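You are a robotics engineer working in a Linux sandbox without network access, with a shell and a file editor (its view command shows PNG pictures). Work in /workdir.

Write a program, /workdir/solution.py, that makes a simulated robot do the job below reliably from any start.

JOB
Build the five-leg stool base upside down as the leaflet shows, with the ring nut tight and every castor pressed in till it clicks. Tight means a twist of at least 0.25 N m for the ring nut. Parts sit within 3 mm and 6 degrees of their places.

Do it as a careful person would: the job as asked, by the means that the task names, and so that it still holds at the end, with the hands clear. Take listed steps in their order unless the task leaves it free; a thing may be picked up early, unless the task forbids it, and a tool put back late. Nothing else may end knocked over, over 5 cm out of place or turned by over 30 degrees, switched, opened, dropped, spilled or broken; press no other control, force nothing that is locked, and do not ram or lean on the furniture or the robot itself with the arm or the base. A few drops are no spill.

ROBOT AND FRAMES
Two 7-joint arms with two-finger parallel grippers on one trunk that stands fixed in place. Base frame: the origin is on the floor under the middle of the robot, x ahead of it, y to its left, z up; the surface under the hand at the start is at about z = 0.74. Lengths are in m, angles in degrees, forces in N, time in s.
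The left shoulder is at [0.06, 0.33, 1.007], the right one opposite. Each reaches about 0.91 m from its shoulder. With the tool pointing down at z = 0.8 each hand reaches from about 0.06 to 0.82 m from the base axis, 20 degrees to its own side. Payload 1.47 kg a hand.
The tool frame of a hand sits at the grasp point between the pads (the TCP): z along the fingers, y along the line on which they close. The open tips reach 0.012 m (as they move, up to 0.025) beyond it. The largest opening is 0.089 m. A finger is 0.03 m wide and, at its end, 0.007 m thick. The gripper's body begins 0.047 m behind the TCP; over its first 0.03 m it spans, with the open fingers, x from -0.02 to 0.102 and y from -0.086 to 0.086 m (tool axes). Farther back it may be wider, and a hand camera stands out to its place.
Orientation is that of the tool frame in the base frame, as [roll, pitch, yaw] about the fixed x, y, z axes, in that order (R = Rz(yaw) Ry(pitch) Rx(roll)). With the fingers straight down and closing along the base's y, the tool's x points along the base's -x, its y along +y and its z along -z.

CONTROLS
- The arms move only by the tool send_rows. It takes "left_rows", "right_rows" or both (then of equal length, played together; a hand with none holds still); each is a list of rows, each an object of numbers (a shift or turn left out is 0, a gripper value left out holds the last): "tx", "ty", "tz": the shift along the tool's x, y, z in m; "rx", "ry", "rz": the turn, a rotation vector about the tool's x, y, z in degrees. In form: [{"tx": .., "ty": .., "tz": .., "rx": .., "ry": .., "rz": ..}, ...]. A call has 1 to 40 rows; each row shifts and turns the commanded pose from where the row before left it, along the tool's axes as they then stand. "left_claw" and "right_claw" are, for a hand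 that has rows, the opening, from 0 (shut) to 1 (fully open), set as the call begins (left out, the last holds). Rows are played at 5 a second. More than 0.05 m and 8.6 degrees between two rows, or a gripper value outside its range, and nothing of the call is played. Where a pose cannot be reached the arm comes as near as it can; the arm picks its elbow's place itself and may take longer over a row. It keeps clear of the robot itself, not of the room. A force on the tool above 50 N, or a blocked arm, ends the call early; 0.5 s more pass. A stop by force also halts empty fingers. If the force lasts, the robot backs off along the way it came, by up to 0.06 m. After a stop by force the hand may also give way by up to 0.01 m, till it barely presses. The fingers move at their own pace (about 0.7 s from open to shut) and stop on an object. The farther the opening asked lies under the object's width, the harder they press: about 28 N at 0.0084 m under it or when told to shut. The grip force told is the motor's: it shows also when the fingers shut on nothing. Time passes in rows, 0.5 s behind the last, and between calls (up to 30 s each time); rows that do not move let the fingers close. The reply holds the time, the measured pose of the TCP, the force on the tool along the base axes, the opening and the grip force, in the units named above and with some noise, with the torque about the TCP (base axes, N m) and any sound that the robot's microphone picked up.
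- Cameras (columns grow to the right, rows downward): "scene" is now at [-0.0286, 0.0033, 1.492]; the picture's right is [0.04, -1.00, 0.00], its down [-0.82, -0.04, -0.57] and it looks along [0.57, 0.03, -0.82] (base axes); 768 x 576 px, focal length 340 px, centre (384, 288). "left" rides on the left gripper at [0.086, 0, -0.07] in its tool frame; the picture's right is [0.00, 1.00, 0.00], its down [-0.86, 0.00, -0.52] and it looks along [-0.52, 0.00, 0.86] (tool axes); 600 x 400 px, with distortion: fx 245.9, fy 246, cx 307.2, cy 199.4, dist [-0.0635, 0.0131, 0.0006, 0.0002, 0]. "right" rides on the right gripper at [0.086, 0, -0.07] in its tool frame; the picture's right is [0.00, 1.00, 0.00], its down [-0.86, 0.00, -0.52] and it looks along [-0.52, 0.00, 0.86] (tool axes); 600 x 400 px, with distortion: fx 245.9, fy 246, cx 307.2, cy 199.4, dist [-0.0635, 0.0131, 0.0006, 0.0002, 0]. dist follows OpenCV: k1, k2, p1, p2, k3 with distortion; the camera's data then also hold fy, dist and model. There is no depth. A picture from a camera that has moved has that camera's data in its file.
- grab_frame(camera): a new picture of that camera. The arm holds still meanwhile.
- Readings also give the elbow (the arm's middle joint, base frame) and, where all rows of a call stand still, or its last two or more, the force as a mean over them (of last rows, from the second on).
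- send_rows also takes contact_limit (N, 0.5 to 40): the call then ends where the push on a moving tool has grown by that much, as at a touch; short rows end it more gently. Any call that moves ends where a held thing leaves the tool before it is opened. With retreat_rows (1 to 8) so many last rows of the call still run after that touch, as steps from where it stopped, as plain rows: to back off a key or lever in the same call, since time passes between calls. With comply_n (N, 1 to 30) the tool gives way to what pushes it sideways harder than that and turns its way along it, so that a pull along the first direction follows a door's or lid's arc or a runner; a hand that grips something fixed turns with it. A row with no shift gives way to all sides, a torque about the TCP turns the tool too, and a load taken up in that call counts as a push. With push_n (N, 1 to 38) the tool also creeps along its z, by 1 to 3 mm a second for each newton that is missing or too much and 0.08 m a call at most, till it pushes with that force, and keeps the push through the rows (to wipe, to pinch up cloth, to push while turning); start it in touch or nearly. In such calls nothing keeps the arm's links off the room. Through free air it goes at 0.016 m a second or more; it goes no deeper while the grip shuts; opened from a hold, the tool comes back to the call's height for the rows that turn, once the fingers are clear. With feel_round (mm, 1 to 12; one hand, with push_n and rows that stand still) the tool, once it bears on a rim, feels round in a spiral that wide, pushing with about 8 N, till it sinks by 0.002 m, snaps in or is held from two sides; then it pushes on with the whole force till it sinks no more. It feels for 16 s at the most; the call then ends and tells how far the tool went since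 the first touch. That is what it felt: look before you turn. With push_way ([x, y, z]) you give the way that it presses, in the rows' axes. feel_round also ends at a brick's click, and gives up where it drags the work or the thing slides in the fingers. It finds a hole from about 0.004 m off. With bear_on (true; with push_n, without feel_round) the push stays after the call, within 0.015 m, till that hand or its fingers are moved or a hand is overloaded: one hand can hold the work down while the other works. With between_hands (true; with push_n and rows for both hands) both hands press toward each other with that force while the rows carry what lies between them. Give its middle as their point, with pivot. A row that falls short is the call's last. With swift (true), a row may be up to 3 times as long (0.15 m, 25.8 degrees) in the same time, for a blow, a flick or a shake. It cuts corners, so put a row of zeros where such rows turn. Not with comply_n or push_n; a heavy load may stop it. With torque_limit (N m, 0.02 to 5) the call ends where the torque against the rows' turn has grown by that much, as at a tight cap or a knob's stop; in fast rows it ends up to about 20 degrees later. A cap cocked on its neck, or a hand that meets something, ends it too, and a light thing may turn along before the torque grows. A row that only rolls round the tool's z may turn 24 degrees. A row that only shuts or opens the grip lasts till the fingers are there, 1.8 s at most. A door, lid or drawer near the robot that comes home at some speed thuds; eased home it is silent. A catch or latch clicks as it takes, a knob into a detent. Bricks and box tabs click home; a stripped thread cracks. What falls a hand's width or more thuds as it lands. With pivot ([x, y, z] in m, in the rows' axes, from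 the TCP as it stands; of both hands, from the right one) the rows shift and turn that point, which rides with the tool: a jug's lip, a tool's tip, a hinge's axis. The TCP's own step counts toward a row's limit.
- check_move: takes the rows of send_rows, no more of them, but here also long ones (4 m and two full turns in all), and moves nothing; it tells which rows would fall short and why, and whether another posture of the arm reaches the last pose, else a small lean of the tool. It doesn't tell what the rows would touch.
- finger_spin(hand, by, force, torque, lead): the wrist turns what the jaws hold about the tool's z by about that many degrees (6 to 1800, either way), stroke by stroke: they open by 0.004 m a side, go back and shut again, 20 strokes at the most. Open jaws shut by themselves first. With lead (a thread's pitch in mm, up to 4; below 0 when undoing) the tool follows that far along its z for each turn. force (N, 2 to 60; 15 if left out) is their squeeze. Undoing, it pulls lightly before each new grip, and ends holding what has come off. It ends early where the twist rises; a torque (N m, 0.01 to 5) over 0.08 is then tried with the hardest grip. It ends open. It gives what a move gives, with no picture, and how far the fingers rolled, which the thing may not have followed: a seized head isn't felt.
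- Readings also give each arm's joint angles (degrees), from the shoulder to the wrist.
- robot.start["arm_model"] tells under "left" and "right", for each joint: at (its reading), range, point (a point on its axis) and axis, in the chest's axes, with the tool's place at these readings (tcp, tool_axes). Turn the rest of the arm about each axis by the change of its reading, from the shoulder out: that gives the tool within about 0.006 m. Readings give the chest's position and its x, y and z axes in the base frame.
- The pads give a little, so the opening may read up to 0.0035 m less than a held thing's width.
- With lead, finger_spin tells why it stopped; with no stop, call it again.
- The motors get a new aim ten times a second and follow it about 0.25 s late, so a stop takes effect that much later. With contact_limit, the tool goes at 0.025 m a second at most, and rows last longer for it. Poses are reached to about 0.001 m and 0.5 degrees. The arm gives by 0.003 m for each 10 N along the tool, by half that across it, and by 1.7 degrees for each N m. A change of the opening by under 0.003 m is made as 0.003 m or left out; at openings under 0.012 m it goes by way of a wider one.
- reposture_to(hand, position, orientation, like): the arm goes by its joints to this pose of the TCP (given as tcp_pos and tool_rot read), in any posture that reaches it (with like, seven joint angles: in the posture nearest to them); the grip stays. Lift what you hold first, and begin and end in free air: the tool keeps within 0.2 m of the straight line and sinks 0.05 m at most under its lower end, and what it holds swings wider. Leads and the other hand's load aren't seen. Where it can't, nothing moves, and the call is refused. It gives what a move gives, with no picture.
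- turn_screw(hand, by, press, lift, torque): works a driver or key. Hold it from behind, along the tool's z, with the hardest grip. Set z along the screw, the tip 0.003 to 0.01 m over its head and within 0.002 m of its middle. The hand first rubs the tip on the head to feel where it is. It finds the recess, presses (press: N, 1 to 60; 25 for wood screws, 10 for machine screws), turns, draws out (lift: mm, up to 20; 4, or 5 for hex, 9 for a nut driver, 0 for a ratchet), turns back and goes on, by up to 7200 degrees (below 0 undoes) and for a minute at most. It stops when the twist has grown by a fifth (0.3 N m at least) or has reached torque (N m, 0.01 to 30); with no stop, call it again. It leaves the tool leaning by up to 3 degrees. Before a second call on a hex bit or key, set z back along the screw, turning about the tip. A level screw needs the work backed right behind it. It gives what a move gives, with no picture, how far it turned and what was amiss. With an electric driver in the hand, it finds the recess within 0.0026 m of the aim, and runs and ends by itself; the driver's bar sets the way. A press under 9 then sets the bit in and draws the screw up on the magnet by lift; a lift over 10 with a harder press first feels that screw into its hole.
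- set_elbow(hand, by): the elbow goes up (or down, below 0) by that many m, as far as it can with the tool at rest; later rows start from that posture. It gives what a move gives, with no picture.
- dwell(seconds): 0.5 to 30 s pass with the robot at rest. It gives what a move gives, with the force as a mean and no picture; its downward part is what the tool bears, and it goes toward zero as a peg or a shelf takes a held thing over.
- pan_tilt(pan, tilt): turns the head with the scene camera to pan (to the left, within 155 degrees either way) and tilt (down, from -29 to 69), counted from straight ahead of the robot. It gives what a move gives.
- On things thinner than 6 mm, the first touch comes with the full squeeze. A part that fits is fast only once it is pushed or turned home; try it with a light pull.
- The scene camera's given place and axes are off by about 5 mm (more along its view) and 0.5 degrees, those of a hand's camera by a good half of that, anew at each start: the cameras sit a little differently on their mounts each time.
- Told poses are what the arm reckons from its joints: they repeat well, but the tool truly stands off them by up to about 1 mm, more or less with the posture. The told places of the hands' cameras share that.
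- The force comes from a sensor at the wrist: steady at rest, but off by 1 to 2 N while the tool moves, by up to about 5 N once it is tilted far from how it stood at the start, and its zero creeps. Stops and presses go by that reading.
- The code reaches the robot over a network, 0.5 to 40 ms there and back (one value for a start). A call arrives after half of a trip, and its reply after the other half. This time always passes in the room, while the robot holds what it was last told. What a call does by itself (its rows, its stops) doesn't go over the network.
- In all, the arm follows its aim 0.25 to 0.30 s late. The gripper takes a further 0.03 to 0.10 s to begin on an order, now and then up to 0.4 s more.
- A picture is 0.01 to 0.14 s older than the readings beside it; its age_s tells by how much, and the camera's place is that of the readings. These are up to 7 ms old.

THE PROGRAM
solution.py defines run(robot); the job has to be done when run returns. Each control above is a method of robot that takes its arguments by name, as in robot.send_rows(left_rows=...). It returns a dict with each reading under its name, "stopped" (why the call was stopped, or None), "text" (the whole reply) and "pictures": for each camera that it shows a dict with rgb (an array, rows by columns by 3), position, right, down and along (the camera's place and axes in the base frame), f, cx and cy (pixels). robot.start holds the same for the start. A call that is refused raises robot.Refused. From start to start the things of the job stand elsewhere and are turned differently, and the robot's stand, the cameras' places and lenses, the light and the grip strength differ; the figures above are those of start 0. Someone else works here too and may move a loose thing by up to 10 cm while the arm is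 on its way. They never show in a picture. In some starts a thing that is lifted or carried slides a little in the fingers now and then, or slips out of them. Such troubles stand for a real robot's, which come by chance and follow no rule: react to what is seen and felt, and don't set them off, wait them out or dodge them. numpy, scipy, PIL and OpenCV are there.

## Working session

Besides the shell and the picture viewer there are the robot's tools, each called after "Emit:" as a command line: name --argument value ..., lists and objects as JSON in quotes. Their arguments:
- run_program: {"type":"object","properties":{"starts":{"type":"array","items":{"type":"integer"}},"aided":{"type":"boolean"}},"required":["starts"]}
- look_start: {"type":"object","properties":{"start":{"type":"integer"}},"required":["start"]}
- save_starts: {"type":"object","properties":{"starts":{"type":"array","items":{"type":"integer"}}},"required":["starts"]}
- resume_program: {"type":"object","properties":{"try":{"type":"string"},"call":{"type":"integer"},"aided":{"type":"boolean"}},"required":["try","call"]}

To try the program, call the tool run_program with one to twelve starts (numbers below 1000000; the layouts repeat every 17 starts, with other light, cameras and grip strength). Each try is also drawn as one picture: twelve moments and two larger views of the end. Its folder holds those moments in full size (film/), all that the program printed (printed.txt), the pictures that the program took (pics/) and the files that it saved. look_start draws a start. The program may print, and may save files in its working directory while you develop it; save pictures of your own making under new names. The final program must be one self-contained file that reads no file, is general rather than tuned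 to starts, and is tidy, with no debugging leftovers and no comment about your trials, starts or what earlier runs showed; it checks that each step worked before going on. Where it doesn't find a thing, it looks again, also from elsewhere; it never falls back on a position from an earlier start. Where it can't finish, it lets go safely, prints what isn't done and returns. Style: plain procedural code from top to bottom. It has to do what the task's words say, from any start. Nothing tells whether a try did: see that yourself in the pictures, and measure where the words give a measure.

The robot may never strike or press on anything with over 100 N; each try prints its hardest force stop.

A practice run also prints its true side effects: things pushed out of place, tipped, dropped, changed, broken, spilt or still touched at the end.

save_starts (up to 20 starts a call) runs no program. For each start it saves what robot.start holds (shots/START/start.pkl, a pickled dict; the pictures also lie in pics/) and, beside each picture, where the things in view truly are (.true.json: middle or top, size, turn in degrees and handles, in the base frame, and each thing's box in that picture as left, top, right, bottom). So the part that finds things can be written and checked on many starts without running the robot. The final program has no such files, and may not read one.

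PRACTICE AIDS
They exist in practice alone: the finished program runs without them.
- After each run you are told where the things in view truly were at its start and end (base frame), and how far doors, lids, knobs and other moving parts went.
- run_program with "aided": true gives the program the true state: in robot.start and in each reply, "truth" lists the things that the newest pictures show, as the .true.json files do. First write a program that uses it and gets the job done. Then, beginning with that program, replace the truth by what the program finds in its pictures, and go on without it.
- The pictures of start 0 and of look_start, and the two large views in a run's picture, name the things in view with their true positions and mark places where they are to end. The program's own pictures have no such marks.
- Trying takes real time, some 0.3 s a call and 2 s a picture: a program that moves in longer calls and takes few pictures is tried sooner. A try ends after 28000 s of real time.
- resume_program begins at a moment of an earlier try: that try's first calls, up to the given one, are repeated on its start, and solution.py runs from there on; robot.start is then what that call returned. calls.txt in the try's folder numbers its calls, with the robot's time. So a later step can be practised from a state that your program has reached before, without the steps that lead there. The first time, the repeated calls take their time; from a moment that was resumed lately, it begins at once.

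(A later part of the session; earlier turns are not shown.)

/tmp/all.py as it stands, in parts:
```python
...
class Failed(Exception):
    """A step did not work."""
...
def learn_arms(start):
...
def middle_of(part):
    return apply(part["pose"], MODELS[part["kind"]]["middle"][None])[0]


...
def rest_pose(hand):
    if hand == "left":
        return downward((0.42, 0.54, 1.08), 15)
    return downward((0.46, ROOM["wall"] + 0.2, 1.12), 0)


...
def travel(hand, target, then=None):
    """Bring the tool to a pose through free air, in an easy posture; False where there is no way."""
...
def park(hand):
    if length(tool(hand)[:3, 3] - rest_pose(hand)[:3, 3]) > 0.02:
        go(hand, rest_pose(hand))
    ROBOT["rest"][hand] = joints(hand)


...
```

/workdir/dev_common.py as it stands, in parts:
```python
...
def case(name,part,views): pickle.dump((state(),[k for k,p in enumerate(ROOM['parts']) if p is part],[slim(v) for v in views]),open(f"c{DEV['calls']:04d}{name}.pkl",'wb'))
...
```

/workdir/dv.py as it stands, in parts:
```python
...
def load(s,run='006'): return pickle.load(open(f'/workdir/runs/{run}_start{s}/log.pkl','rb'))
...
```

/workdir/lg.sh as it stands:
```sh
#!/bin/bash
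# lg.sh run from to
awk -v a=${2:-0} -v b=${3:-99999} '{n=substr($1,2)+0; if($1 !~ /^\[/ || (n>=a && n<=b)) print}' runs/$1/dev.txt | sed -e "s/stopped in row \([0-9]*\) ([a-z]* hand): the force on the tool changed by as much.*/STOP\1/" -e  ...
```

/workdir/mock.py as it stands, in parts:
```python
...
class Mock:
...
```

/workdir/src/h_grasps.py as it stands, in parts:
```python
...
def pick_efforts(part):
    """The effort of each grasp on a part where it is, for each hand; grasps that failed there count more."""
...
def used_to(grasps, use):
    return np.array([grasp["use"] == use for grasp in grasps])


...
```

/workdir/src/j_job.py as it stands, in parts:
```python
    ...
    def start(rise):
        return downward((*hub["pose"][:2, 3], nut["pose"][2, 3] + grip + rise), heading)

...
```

View /workdir/v/a.png

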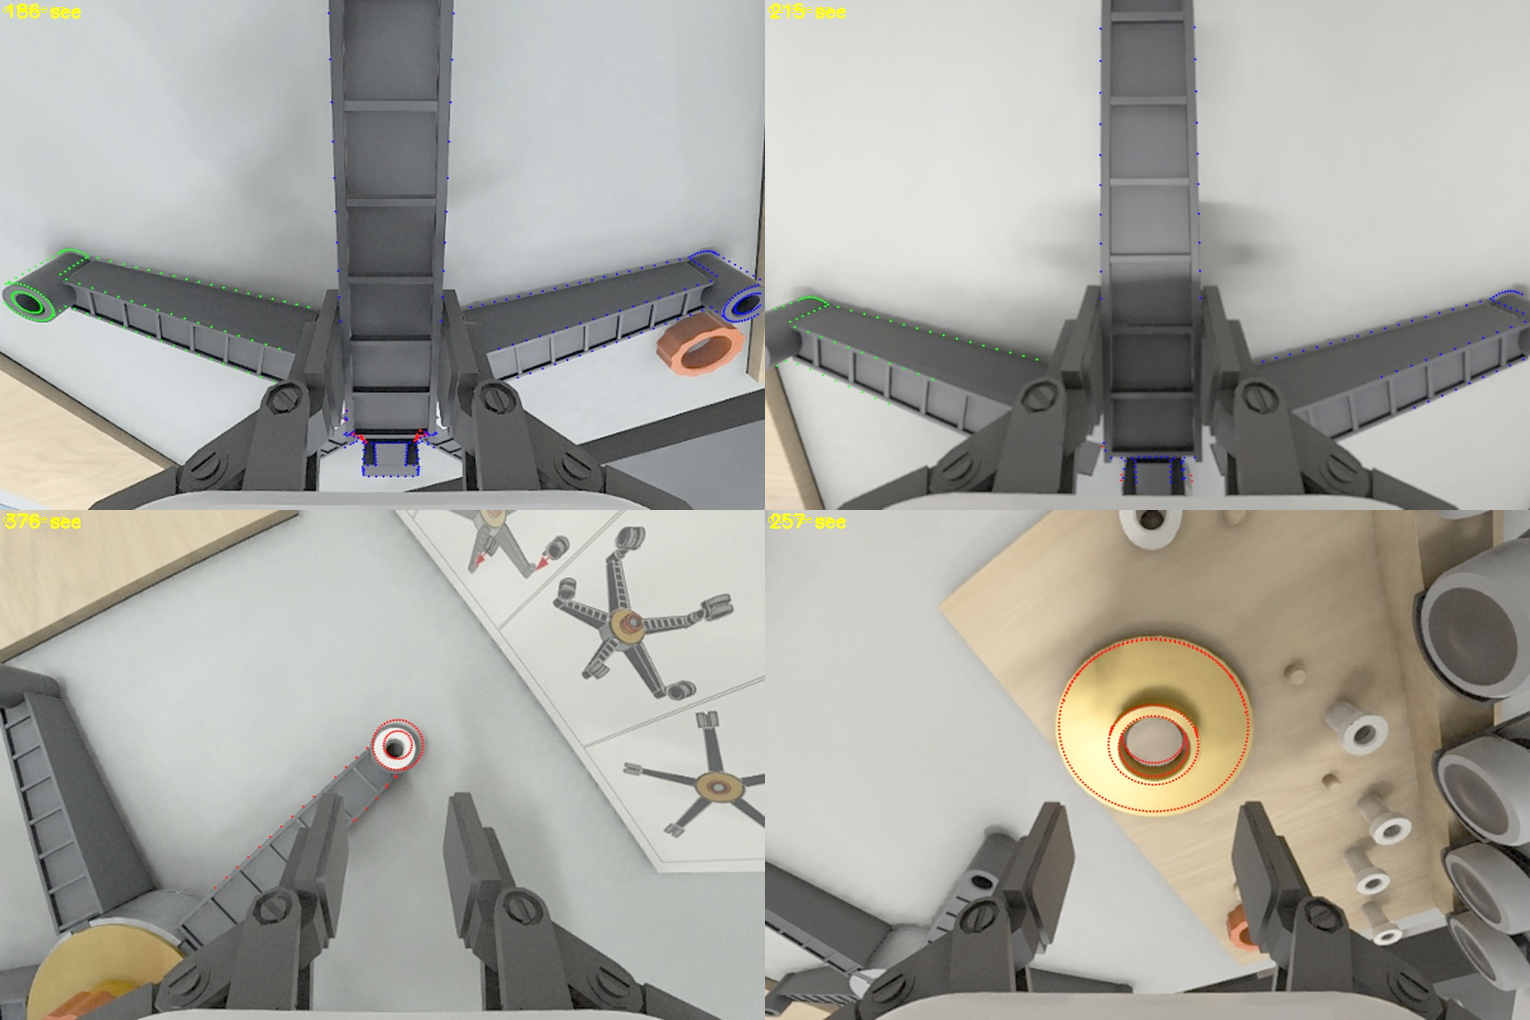

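```bash
cd /workdir; cat > diag.py <<'EOF'
import sys; args=sys.argv[1:]; sys.argv=sys.argv[:1]
exec(open('mock.py').read())
def setup(s):
    room,parts=pickle.load(open(f'v/found{s}.pkl','rb')); ROOM.update(room); ROOM['parts']=parts
    for p in parts: p.setdefault('shunned',[]); p.setdefault('base',None); p.setdefault('state','loose')
    st=pickle.load(open(f'shots/{s}/start.pkl','rb')); R=Mock(st); ROBOT.update(link=R,now=R.now,held={},rest={}); learn_arms(st)
    travel('left',rest_pose('left')); park('right'); park('left')
if __name__=='__main__':
  for s in map(int,args):
    setup(s); print('==',s,round(ROOM['front'],3),round(ROOM['wall'],3))
    allp=list(ROOM['parts'])
    for p in allp:
        if p['kind'] in BOARDS: continue
        ROOM['parts']=[q for q in allp if q is p or q['kind'] in BOARDS]
        c=pick_efforts(p); fit=used_to(GRASPS[p['kind']],'fit')
        if c[:,fit].min()>2.5:
            m=middle_of(p); T=p['pose']
            print('  ',p['kind'],m.round(3),'wallgap %.3f'%(m[1]-ROOM['wall']),'z',T[:3,2].round(2),'y',T[:3,1].round(2),'fit %.1f any %.1f'%(c[:,fit].min(),c.min()),'share %.2f'%p['share'])
    ROOM['parts']=allp
EOF
OMP_NUM_THREADS=1 python3 diag.py 0 2 3 5 7 8 11 12 13 14 16
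```

```text
== 0 0.24 -0.565
   castor [ 0.395 -0.524  0.765] wallgap 0.041 z [ 0.53  0.6  -0.6 ] y [ 0.75 -0.66 -0.  ] fit inf any inf share 0.48
== 2 0.24 -0.515
   insert [ 0.236 -0.319  0.748] wallgap 0.196 z [-0.9   0.4   0.18] y [-0.42 -0.91 -0.05] fit inf any inf share 0.51
   insert [ 0.662 -0.111  0.748] wallgap 0.404 z [-0.15  0.97  0.19] y [-0.99 -0.14 -0.06] fit inf any 1.6 share 0.45
   insert [0.278 0.668 0.762] wallgap 1.183 z [0.89 0.43 0.14] y [-0.43  0.9  -0.01] fit 5.0 any 1.5 share 0.39
   castor [ 0.721 -0.399  0.769] wallgap 0.116 z [ 0.96 -0.01 -0.27] y [ 0.27 -0.01  0.96] fit inf any 2.8 share 0.47
   castor [ 0.324 -0.333  0.78 ] wallgap 0.182 z [-0.11  0.84 -0.54] y [-0.99 -0.13  0.01] fit inf any 1.1 share 0.51
== 3 0.34 -0.565
   castor [ 0.823 -0.424  0.764] wallgap 0.141 z [ 0.33 -0.94 -0.02] y [ 0.03 -0.01  1.  ] fit inf any inf share 0.46
   castor [ 0.456 -0.515  0.765] wallgap 0.050 z [-0.67  0.43 -0.6 ] y [0.54 0.84 0.  ] fit inf any inf share 0.49
== 5 0.39 -0.565
   leg [0.872 0.501 0.769] wallgap 1.066 z [ 0.1  -0.03  0.99] y [ 0.52  0.85 -0.03] fit inf any 1.9 share 0.51
   castor [ 0.431 -0.482  0.771] wallgap 0.083 z [-0.18 -0.9  -0.39] y [-0.01 -0.39  0.92] fit inf any inf share 0.51
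   castor [ 0.564 -0.466  0.775] wallgap 0.099 z [ 0.85 -0.53  0.  ] y [-0.02 -0.03  1.  ] fit inf any inf share 0.50
   castor [ 0.726 -0.427  0.807] wallgap 0.138 z [ 0.63 -0.    0.77] y [ 0.   -1.   -0.01] fit inf any 0.8 share 0.55
== 7 0.39 -0.515
   leg [0.86  0.597 0.767] wallgap 1.112 z [0.11 0.02 0.99] y [ 0.81 -0.58 -0.07] fit inf any 1.9 share 0.54
   insert [0.971 0.26  0.759] wallgap 0.775 z [-0.82  0.12 -0.56] y [-0.13 -0.99 -0.03] fit inf any inf share 0.40
   castor [ 0.412 -0.417  0.772] wallgap 0.098 z [ 0.04 -1.    0.01] y [-0.42 -0.01  0.91] fit inf any inf share 0.50
   castor [ 0.828 -0.403  0.777] wallgap 0.112 z [0.52 0.85 0.01] y [ 0.03 -0.02  1.  ] fit inf any inf share 0.46
== 8 0.333 -0.627
   castor [ 0.753 -0.456  0.777] wallgap 0.171 z [0.38 0.93 0.01] y [ 0.01 -0.01  1.  ] fit inf any 2.7 share 0.53
   castor [ 0.387 -0.537  0.774] wallgap 0.090 z [ 0.66 -0.68 -0.32] y [-0.02 -0.44  0.9 ] fit inf any inf share 0.50
== 11 0.199 -0.581
   castor [ 0.622 -0.402  0.775] wallgap 0.179 z [ 0.99 -0.16 -0.02] y [ 0.02 -0.    1.  ] fit inf any inf share 0.44
== 12 0.39 -0.615
   leg [0.844 0.487 0.77 ] wallgap 1.102 z [0.22 0.   0.98] y [ 0.92  0.33 -0.21] fit inf any inf share 0.54
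   castor [ 0.831 -0.498  0.774] wallgap 0.117 z [-0.61 -0.79 -0.01] y [ 0.01 -0.02  1.  ] fit inf any inf share 0.49
   castor [ 0.464 -0.58   0.764] wallgap 0.035 z [ 0.67 -0.75 -0.02] y [-0.75 -0.67 -0.01] fit inf any inf share 0.48
== 13 0.29 -0.515
   castor [ 0.715 -0.338  0.777] wallgap 0.177 z [-0.44  0.9   0.02] y [ 0.01 -0.02  1.  ] fit 7.2 any 7.2 share 0.51
   castor [ 0.42  -0.296  0.777] wallgap 0.219 z [0.7  0.71 0.01] y [-0.   -0.01  1.  ] fit 4.6 any 2.6 share 0.54
== 14 0.372 -0.513
   leg [0.845 0.492 0.768] wallgap 1.005 z [0.18 0.01 0.98] y [-0.82 -0.54  0.16] fit inf any 4.0 share 0.48
   castor [ 0.48  -0.477  0.768] wallgap 0.036 z [-0.14  0.5  -0.85] y [ 0.97  0.26 -0.  ] fit inf any 3.6 share 0.43
   castor [ 0.853 -0.406  0.771] wallgap 0.107 z [ 0.71  0.63 -0.3 ] y [ 0.43 -0.07  0.9 ] fit inf any inf share 0.39
== 16 0.281 -0.514
   castor [ 0.7   -0.429  0.774] wallgap 0.085 z [-0.63  0.68  0.38] y [ 0.03 -0.47  0.88] fit 3.9 any 3.9 share 0.49
```

```bash
cd /workdir; cat > solution.py <<'EOF'
SRC='/workdir/src'
exec(open('/workdir/dev_common.py').read())
def calibrate(views,parts):
    case('survey',parts[0],views); raise Failed('dumped')
def give_up(): pass
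EOF
free -m
```

```text
               total        used        free      shared  buff/cache   available
Mem:            3984         269        3799          13          78        3715
Swap:              0           0           0
```

Emit:
run_program --starts '[17,18,19,20,21,22,23,24,25]'

```text
start 17: the program ran to its end; ended at 81 s after 68 calls; force stops 0; side effects: none; picture: runs/018_start17/film.png
truly, at the start (base frame, m): slotted hub middle [0.444, 0.114, 0.777], turned 144.0 degrees; locking plate middle [0.575, -0.272, 0.768], turned -90.0 degrees; base leg middle [0.319, 0.511, 0.775], turned 80.0 degrees; socket insert middle [0.332, -0.368, 0.767], turned -10.0 degrees; base leg middle [0.405, 0.54, 0.775], turned 77.0 degrees; socket insert middle [0.378, -0.376, 0.767], turned -123.0 degrees; base leg middle [0.486, 0.489, 0.775], turned 71.0 degrees; socket insert middle [0.449, -0.367, 0.767], turned -149.0 degrees; base leg middle [0.569, 0.502, 0.775], turned 77.0 degrees; socket insert middle [0.726, -0.168, 0.755], turned 6.0 degrees; base leg middle [0.662, 0.48, 0.775], turned -107.0 degrees; socket insert middle [0.617, -0.363, 0.767], turned 46.0 degrees; ring nut middle [0.311, -0.277, 0.761], turned 162.0 degrees; grey castor middle [0.389, -0.53, 0.774], turned 49.0 degrees; grey castor middle [0.405, -0.428, 0.796], turned 0.0 degrees; grey castor middle [0.489, -0.428, 0.796], turned 0.0 degrees
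truly, at the end (base frame, m): slotted hub middle [0.444, 0.114, 0.777], turned 144.0 degrees; locking plate middle [0.575, -0.272, 0.768], turned -90.0 degrees; base leg middle [0.319, 0.511, 0.775], turned 80.0 degrees; socket insert middle [0.332, -0.368, 0.767], turned -10.0 degrees; base leg middle [0.405, 0.54, 0.775], turned 77.0 degrees; socket insert middle [0.378, -0.376, 0.767], turned -123.0 degrees; base leg middle [0.486, 0.489, 0.775], turned 71.0 degrees; socket insert middle [0.449, -0.367, 0.767], turned -149.0 degrees; base leg middle [0.569, 0.502, 0.775], turned 77.0 degrees; socket insert middle [0.726, -0.168, 0.755], turned 6.0 degrees; base leg middle [0.662, 0.48, 0.775], turned -107.0 degrees; socket insert middle [0.617, -0.363, 0.767], turned 46.0 degrees; ring nut middle [0.311, -0.277, 0.761], turned 162.0 degrees; grey castor middle [0.389, -0.53, 0.774], turned 49.0 degrees; grey castor middle [0.405, -0.428, 0.796], turned 0.0 degrees; grey castor middle [0.489, -0.428, 0.796], turned 0.0 degrees
Not done: dumped.

start 18: the program ran to its end; ended at 80 s after 68 calls; force stops 0; side effects: none; picture: runs/018_start18/film.png
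truly, at the start (base frame, m): slotted hub middle [0.469, 0.121, 0.777], turned 106.0 degrees; locking plate middle [0.565, -0.272, 0.768], turned -90.0 degrees; base leg middle [0.305, 0.474, 0.775], turned 64.0 degrees; socket insert middle [0.307, -0.358, 0.767], turned -90.0 degrees; base leg middle [0.403, 0.516, 0.775], turned 85.0 degrees; socket insert middle [0.365, -0.361, 0.767], turned 93.0 degrees; base leg middle [0.453, 0.433, 0.775], turned 89.0 degrees; socket insert middle [0.454, -0.363, 0.767], turned 111.0 degrees; base leg middle [0.569, 0.471, 0.775], turned -81.0 degrees; socket insert middle [0.547, -0.371, 0.767], turned -68.0 degrees; base leg middle [0.654, 0.496, 0.775], turned 85.0 degrees; socket insert middle [0.695, -0.19, 0.755], turned -134.0 degrees; ring nut middle [0.35, -0.162, 0.749], turned 53.0 degrees; grey castor middle [0.311, -0.428, 0.796], turned 0.0 degrees; grey castor middle [0.395, -0.428, 0.796], turned 0.0 degrees; grey castor middle [0.479, -0.428, 0.796], turned 0.0 degrees
truly, at the end (base frame, m): slotted hub middle [0.469, 0.121, 0.777], turned 106.0 degrees; locking plate middle [0.565, -0.272, 0.768], turned -90.0 degrees; base leg middle [0.305, 0.474, 0.775], turned 64.0 degrees; socket insert middle [0.307, -0.358, 0.767], turned -90.0 degrees; base leg middle [0.403, 0.516, 0.775], turned 85.0 degrees; socket insert middle [0.365, -0.361, 0.767], turned 93.0 degrees; base leg middle [0.453, 0.433, 0.775], turned 89.0 degrees; socket insert middle [0.454, -0.363, 0.767], turned 111.0 degrees; base leg middle [0.569, 0.471, 0.775], turned -81.0 degrees; socket insert middle [0.547, -0.371, 0.767], turned -68.0 degrees; base leg middle [0.654, 0.496, 0.775], turned 85.0 degrees; socket insert middle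 [0.695, -0.19, 0.755], turned -134.0 degrees; ring nut middle [0.35, -0.162, 0.749], turned 53.0 degrees; grey castor middle [0.311, -0.428, 0.796], turned 0.0 degrees; grey castor middle [0.395, -0.428, 0.796], turned 0.0 degrees; grey castor middle [0.479, -0.428, 0.796], turned 0.0 degrees
Not done: dumped.

start 19: the program ran to its end; ended at 81 s after 68 calls; force stops 0; side effects: none; picture: runs/018_start19/film.png
truly, at the start (base frame, m): slotted hub middle [0.457, 0.141, 0.777], turned -135.0 degrees; locking plate middle [0.575, -0.222, 0.768], turned -90.0 degrees; base leg middle [0.275, 0.572, 0.775], turned 67.0 degrees; socket insert middle [0.318, -0.288, 0.762], turned -55.0 degrees; base leg middle [0.372, 0.548, 0.775], turned 90.0 degrees; socket insert middle [0.401, -0.308, 0.767], turned -90.0 degrees; base leg middle [0.453, 0.588, 0.775], turned 87.0 degrees; socket insert middle [0.244, -0.319, 0.75], turned 80.0 degrees; base leg middle [0.54, 0.549, 0.775], turned 90.0 degrees; socket insert middle [0.579, -0.324, 0.767], turned -76.0 degrees; base leg middle [0.66, 0.408, 0.773], turned 66.0 degrees; socket insert middle [0.662, -0.116, 0.75], turned -175.0 degrees; ring nut middle [0.288, -0.161, 0.758], turned -163.0 degrees; grey castor middle [0.328, -0.343, 0.787], turned -83.0 degrees; grey castor middle [0.413, -0.371, 0.791], turned -87.0 degrees; grey castor middle [0.489, -0.378, 0.796], turned 0.0 degrees
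truly, at the end (base frame, m): slotted hub middle [0.457, 0.141, 0.777], turned -135.0 degrees; locking plate middle [0.575, -0.222, 0.768], turned -90.0 degrees; base leg middle [0.275, 0.572, 0.775], turned 67.0 degrees; socket insert middle [0.318, -0.288, 0.762], turned -55.0 degrees; base leg middle [0.372, 0.548, 0.775], turned 90.0 degrees; socket insert middle [0.401, -0.308, 0.767], turned -90.0 degrees; base leg middle [0.453, 0.588, 0.775], turned 87.0 degrees; socket insert middle [0.244, -0.319, 0.75], turned 80.0 degrees; base leg middle [0.54, 0.549, 0.775], turned 90.0 degrees; socket insert middle [0.579, -0.324, 0.767], turned -76.0 degrees; base leg middle [0.66, 0.408, 0.773], turned 66.0 degrees; socket insert middle [0.662, -0.116, 0.75], turned -175.0 degrees; ring nut middle [0.288, -0.161, 0.758], turned -163.0 degrees; grey castor middle [0.328, -0.343, 0.787], turned -83.0 degrees; grey castor middle [0.413, -0.371, 0.791], turned -87.0 degrees; grey castor middle [0.489, -0.378, 0.796], turned 0.0 degrees
Not done: dumped.

start 20: the program ran to its end; ended at 88 s after 68 calls; force stops 0; side effects: none; picture: runs/018_start20/film.png
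truly, at the start (base frame, m): slotted hub middle [0.643, 0.039, 0.777], turned -60.0 degrees; locking plate middle [0.675, -0.272, 0.768], turned -90.0 degrees; base leg middle [0.394, 0.509, 0.775], turned 84.0 degrees; socket insert middle [0.417, -0.358, 0.767], turned -90.0 degrees; base leg middle [0.51, 0.5, 0.775], turned 94.0 degrees; socket insert middle [0.501, -0.358, 0.767], turned -90.0 degrees; base leg middle [0.594, 0.506, 0.775], turned 94.0 degrees; socket insert middle [0.585, -0.358, 0.767], turned -90.0 degrees; base leg middle [0.678, 0.511, 0.775], turned 94.0 degrees; socket insert middle [0.777, -0.161, 0.755], turned -152.0 degrees; base leg middle [0.8, 0.435, 0.775], turned 54.0 degrees; socket insert middle [0.732, -0.366, 0.767], turned 85.0 degrees; ring nut middle [0.545, -0.202, 0.759], turned -41.0 degrees; grey castor middle [0.464, -0.521, 0.774], turned 148.0 degrees; grey castor middle [0.505, -0.428, 0.796], turned 0.0 degrees; grey castor middle [0.589, -0.428, 0.796], turned 0.0 degrees
truly, at the end (base frame, m): slotted hub middle [0.643, 0.039, 0.777], turned -60.0 degrees; locking plate middle [0.675, -0.272, 0.768], turned -90.0 degrees; base leg middle [0.394, 0.509, 0.775], turned 84.0 degrees; socket insert middle [0.417, -0.358, 0.767], turned -90.0 degrees; base leg middle [0.51, 0.5, 0.775], turned 94.0 degrees; socket insert middle [0.501, -0.358, 0.767], turned -90.0 degrees; base leg middle [0.594, 0.506, 0.775], turned 94.0 degrees; socket insert middle [0.585, -0.358, 0.767], turned -90.0 degrees; base leg middle [0.678, 0.511, 0.775], turned 94.0 degrees; socket insert middle [0.777, -0.161, 0.755], turned -152.0 degrees; base leg middle [0.8, 0.435, 0.775], turned 54.0 degrees; socket insert middle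 [0.732, -0.366, 0.767], turned 85.0 degrees; ring nut middle [0.545, -0.202, 0.759], turned -41.0 degrees; grey castor middle [0.464, -0.521, 0.774], turned 148.0 degrees; grey castor middle [0.505, -0.428, 0.796], turned 0.0 degrees; grey castor middle [0.589, -0.428, 0.796], turned 0.0 degrees
Not done: dumped.

start 21: the program ran to its end; ended at 84 s after 68 calls; force stops 0; side effects: none; picture: runs/018_start21/film.png
truly, at the start (base frame, m): slotted hub middle [0.571, 0.072, 0.777], turned 35.0 degrees; locking plate middle [0.562, -0.268, 0.768], turned -87.0 degrees; base leg middle [0.32, 0.5, 0.775], turned 90.0 degrees; socket insert middle [0.308, -0.365, 0.767], turned -88.0 degrees; base leg middle [0.404, 0.5, 0.775], turned 90.0 degrees; socket insert middle [0.513, -0.385, 0.767], turned 133.0 degrees; base leg middle [0.488, 0.5, 0.775], turned 90.0 degrees; socket insert middle [0.446, -0.375, 0.767], turned 118.0 degrees; base leg middle [0.57, 0.524, 0.775], turned 90.0 degrees; socket insert middle [0.56, -0.354, 0.767], turned -88.0 degrees; base leg middle [0.715, 0.36, 0.763], turned 83.0 degrees; socket insert middle [0.687, -0.149, 0.75], turned -7.0 degrees; ring nut middle [0.382, -0.15, 0.749], turned -73.0 degrees; grey castor middle [0.315, -0.435, 0.796], turned 3.0 degrees; grey castor middle [0.399, -0.431, 0.796], turned 3.0 degrees; grey castor middle [0.478, -0.441, 0.791], turned 78.0 degrees
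truly, at the end (base frame, m): slotted hub middle [0.571, 0.072, 0.777], turned 35.0 degrees; locking plate middle [0.562, -0.268, 0.768], turned -87.0 degrees; base leg middle [0.32, 0.5, 0.775], turned 90.0 degrees; socket insert middle [0.308, -0.365, 0.767], turned -88.0 degrees; base leg middle [0.404, 0.5, 0.775], turned 90.0 degrees; socket insert middle [0.513, -0.385, 0.767], turned 133.0 degrees; base leg middle [0.488, 0.5, 0.775], turned 90.0 degrees; socket insert middle [0.446, -0.375, 0.767], turned 118.0 degrees; base leg middle [0.57, 0.524, 0.775], turned 90.0 degrees; socket insert middle [0.56, -0.354, 0.767], turned -88.0 degrees; base leg middle [0.715, 0.36, 0.763], turned 83.0 degrees; socket insert middle [0.687, -0.149, 0.75], turned -7.0 degrees; ring nut middle [0.382, -0.15, 0.749], turned -73.0 degrees; grey castor middle [0.315, -0.435, 0.796], turned 3.0 degrees; grey castor middle [0.399, -0.431, 0.796], turned 3.0 degrees; grey castor middle [0.478, -0.441, 0.791], turned 78.0 degrees
Not done: dumped.

start 22: the program ran to its end; ended at 86 s after 68 calls; force stops 0; side effects: none; picture: runs/018_start22/film.png
truly, at the start (base frame, m): slotted hub middle [0.684, 0.073, 0.777], turned -60.0 degrees; locking plate middle [0.725, -0.272, 0.768], turned -90.0 degrees; base leg middle [0.454, 0.519, 0.775], turned -60.0 degrees; socket insert middle [0.438, -0.351, 0.767], turned 147.0 degrees; base leg middle [0.563, 0.541, 0.775], turned 85.0 degrees; socket insert middle [0.503, -0.367, 0.767], turned 172.0 degrees; base leg middle [0.538, 0.318, 0.763], turned 2.0 degrees; socket insert middle [0.635, -0.358, 0.767], turned -90.0 degrees; base leg middle [0.719, 0.493, 0.775], turned 87.0 degrees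; socket insert middle [0.832, -0.187, 0.755], turned -16.0 degrees; base leg middle [0.875, 0.497, 0.772], turned -32.0 degrees; socket insert middle [0.673, -0.368, 0.767], turned 74.0 degrees; ring nut middle [0.46, -0.212, 0.761], turned -89.0 degrees; grey castor middle [0.435, -0.47, 0.778], turned -9.0 degrees; grey castor middle [0.553, -0.46, 0.776], turned 56.0 degrees; grey castor middle [0.639, -0.428, 0.796], turned 0.0 degrees
truly, at the end (base frame, m): slotted hub middle [0.684, 0.073, 0.777], turned -60.0 degrees; locking plate middle [0.725, -0.272, 0.768], turned -90.0 degrees; base leg middle [0.454, 0.519, 0.775], turned -60.0 degrees; socket insert middle [0.438, -0.351, 0.767], turned 147.0 degrees; base leg middle [0.563, 0.541, 0.775], turned 85.0 degrees; socket insert middle [0.503, -0.367, 0.767], turned 172.0 degrees; base leg middle [0.538, 0.318, 0.763], turned 2.0 degrees; socket insert middle [0.635, -0.358, 0.767], turned -90.0 degrees; base leg middle [0.719, 0.493, 0.775], turned 87.0 degrees; socket insert middle [0.832, -0.187, 0.755], turned -16.0 degrees; base leg middle [0.875, 0.497, 0.772], turned -32.0 degrees; socket insert middle [0.673, -0.368, 0.767], turned 74.0 degrees; ring nut middle [0.46, -0.212, 0.761], turned -89.0 degrees; grey castor middle [0.435, -0.47, 0.778], turned -9.0 degrees; grey castor middle [0.553, -0.46, 0.776], turned 56.0 degrees; grey castor middle [0.639, -0.428, 0.796], turned 0.0 degrees
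Not done: dumped.

start 23: the program ran to its end; ended at 87 s after 68 calls; force stops 0; side effects: none; picture: runs/018_start23/film.png
truly, at the start (base frame, m): slotted hub middle [0.641, 0.149, 0.777], turned 55.0 degrees; locking plate middle [0.675, -0.222, 0.768], turned -90.0 degrees; base leg middle [0.482, 0.354, 0.763], turned 148.0 degrees; socket insert middle [0.417, -0.308, 0.767], turned -90.0 degrees; base leg middle [0.501, 0.555, 0.775], turned 90.0 degrees; socket insert middle [0.501, -0.308, 0.767], turned -90.0 degrees; base leg middle [0.585, 0.555, 0.775], turned 90.0 degrees; socket insert middle [0.55, -0.328, 0.767], turned -90.0 degrees; base leg middle [0.669, 0.555, 0.775], turned 90.0 degrees; socket insert middle [0.631, -0.325, 0.767], turned 20.0 degrees; base leg middle [0.819, 0.434, 0.763], turned 63.0 degrees; socket insert middle [0.767, -0.274, 0.767], turned 135.0 degrees; ring nut middle [0.458, -0.208, 0.761], turned 1.0 degrees; grey castor middle [0.421, -0.378, 0.796], turned 0.0 degrees; grey castor middle [0.505, -0.378, 0.796], turned 0.0 degrees; grey castor middle [0.589, -0.378, 0.796], turned 0.0 degrees
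truly, at the end (base frame, m): slotted hub middle [0.641, 0.149, 0.777], turned 55.0 degrees; locking plate middle [0.675, -0.222, 0.768], turned -90.0 degrees; base leg middle [0.482, 0.354, 0.763], turned 148.0 degrees; socket insert middle [0.417, -0.308, 0.767], turned -90.0 degrees; base leg middle [0.501, 0.555, 0.775], turned 90.0 degrees; socket insert middle [0.501, -0.308, 0.767], turned -90.0 degrees; base leg middle [0.585, 0.555, 0.775], turned 90.0 degrees; socket insert middle [0.55, -0.328, 0.767], turned -90.0 degrees; base leg middle [0.669, 0.555, 0.775], turned 90.0 degrees; socket insert middle [0.631, -0.325, 0.767], turned 20.0 degrees; base leg middle [0.819, 0.434, 0.763], turned 63.0 degrees; socket insert middle [0.767, -0.274, 0.767], turned 135.0 degrees; ring nut middle [0.458, -0.208, 0.761], turned 1.0 degrees; grey castor middle [0.421, -0.378, 0.796], turned 0.0 degrees; grey castor middle [0.505, -0.378, 0.796], turned 0.0 degrees; grey castor middle [0.589, -0.378, 0.796], turned 0.0 degrees
Not done: dumped.

start 24: the program ran to its end; ended at 84 s after 68 calls; force stops 0; side effects: none; picture: runs/018_start24/film.png
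truly, at the start (base frame, m): slotted hub middle [0.617, 0.142, 0.777], turned 64.0 degrees; locking plate middle [0.725, -0.222, 0.768], turned -90.0 degrees; base leg middle [0.428, 0.409, 0.772], turned 72.0 degrees; socket insert middle [0.447, -0.331, 0.767], turned 1.0 degrees; base leg middle [0.524, 0.561, 0.775], turned 90.0 degrees; socket insert middle [0.51, -0.307, 0.767], turned -114.0 degrees; base leg middle [0.606, 0.389, 0.763], turned -164.0 degrees; socket insert middle [0.583, -0.307, 0.767], turned 38.0 degrees; base leg middle [0.692, 0.562, 0.775], turned 90.0 degrees; socket insert middle [0.719, -0.308, 0.767], turned -90.0 degrees; base leg middle [0.855, 0.591, 0.77], turned -125.0 degrees; socket insert middle [0.758, -0.323, 0.767], turned -7.0 degrees; ring nut middle [0.611, -0.099, 0.749], turned -33.0 degrees; grey castor middle [0.411, -0.405, 0.772], turned 1.0 degrees; grey castor middle [0.555, -0.378, 0.796], turned 0.0 degrees; grey castor middle [0.639, -0.378, 0.796], turned 0.0 degrees
truly, at the end (base frame, m): slotted hub middle [0.617, 0.142, 0.777], turned 64.0 degrees; locking plate middle [0.725, -0.222, 0.768], turned -90.0 degrees; base leg middle [0.428, 0.409, 0.772], turned 72.0 degrees; socket insert middle [0.447, -0.331, 0.767], turned 1.0 degrees; base leg middle [0.524, 0.561, 0.775], turned 90.0 degrees; socket insert middle [0.51, -0.307, 0.767], turned -114.0 degrees; base leg middle [0.606, 0.389, 0.763], turned -164.0 degrees; socket insert middle [0.583, -0.307, 0.767], turned 38.0 degrees; base leg middle [0.692, 0.562, 0.775], turned 90.0 degrees; socket insert middle [0.719, -0.308, 0.767], turned -90.0 degrees; base leg middle [0.855, 0.591, 0.77], turned -125.0 degrees; socket insert middle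 [0.758, -0.323, 0.767], turned -7.0 degrees; ring nut middle [0.611, -0.099, 0.749], turned -33.0 degrees; grey castor middle [0.411, -0.405, 0.772], turned 1.0 degrees; grey castor middle [0.555, -0.378, 0.796], turned 0.0 degrees; grey castor middle [0.639, -0.378, 0.796], turned 0.0 degrees
Not done: dumped.

start 25: the program ran to its end; ended at 84 s after 68 calls; force stops 0; side effects: none; picture: runs/018_start25/film.png
truly, at the start (base frame, m): slotted hub middle [0.552, -0.028, 0.777], turned 164.0 degrees; locking plate middle [0.668, -0.334, 0.768], turned -92.0 degrees; base leg middle [0.42, 0.311, 0.772], turned 83.0 degrees; socket insert middle [0.407, -0.412, 0.767], turned -92.0 degrees; base leg middle [0.478, 0.461, 0.775], turned 90.0 degrees; socket insert middle [0.524, -0.41, 0.767], turned -115.0 degrees; base leg middle [0.562, 0.461, 0.775], turned 90.0 degrees; socket insert middle [0.575, -0.417, 0.767], turned -92.0 degrees; base leg middle [0.646, 0.461, 0.775], turned 90.0 degrees; socket insert middle [0.77, -0.313, 0.767], turned 171.0 degrees; base leg middle [0.749, 0.41, 0.775], turned 117.0 degrees; socket insert middle [0.771, -0.233, 0.755], turned -107.0 degrees; ring nut middle [0.383, -0.259, 0.758], turned -38.0 degrees; grey castor middle [0.379, -0.526, 0.777], turned 36.0 degrees; grey castor middle [0.471, -0.5, 0.791], turned 87.0 degrees; grey castor middle [0.578, -0.501, 0.791], turned 58.0 degrees
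truly, at the end (base frame, m): slotted hub middle [0.552, -0.028, 0.777], turned 164.0 degrees; locking plate middle [0.668, -0.334, 0.768], turned -92.0 degrees; base leg middle [0.42, 0.311, 0.772], turned 83.0 degrees; socket insert middle [0.407, -0.412, 0.767], turned -92.0 degrees; base leg middle [0.478, 0.461, 0.775], turned 90.0 degrees; socket insert middle [0.524, -0.41, 0.767], turned -115.0 degrees; base leg middle [0.562, 0.461, 0.775], turned 90.0 degrees; socket insert middle [0.575, -0.417, 0.767], turned -92.0 degrees; base leg middle [0.646, 0.461, 0.775], turned 90.0 degrees; socket insert middle [0.77, -0.313, 0.767], turned 171.0 degrees; base leg middle [0.749, 0.41, 0.775], turned 117.0 degrees; socket insert middle [0.771, -0.233, 0.755], turned -107.0 degrees; ring nut middle [0.383, -0.259, 0.758], turned -38.0 degrees; grey castor middle [0.379, -0.526, 0.777], turned 36.0 degrees; grey castor middle [0.471, -0.5, 0.791], turned 87.0 degrees; grey castor middle [0.578, -0.501, 0.791], turned 58.0 degrees
Not done: dumped.
```

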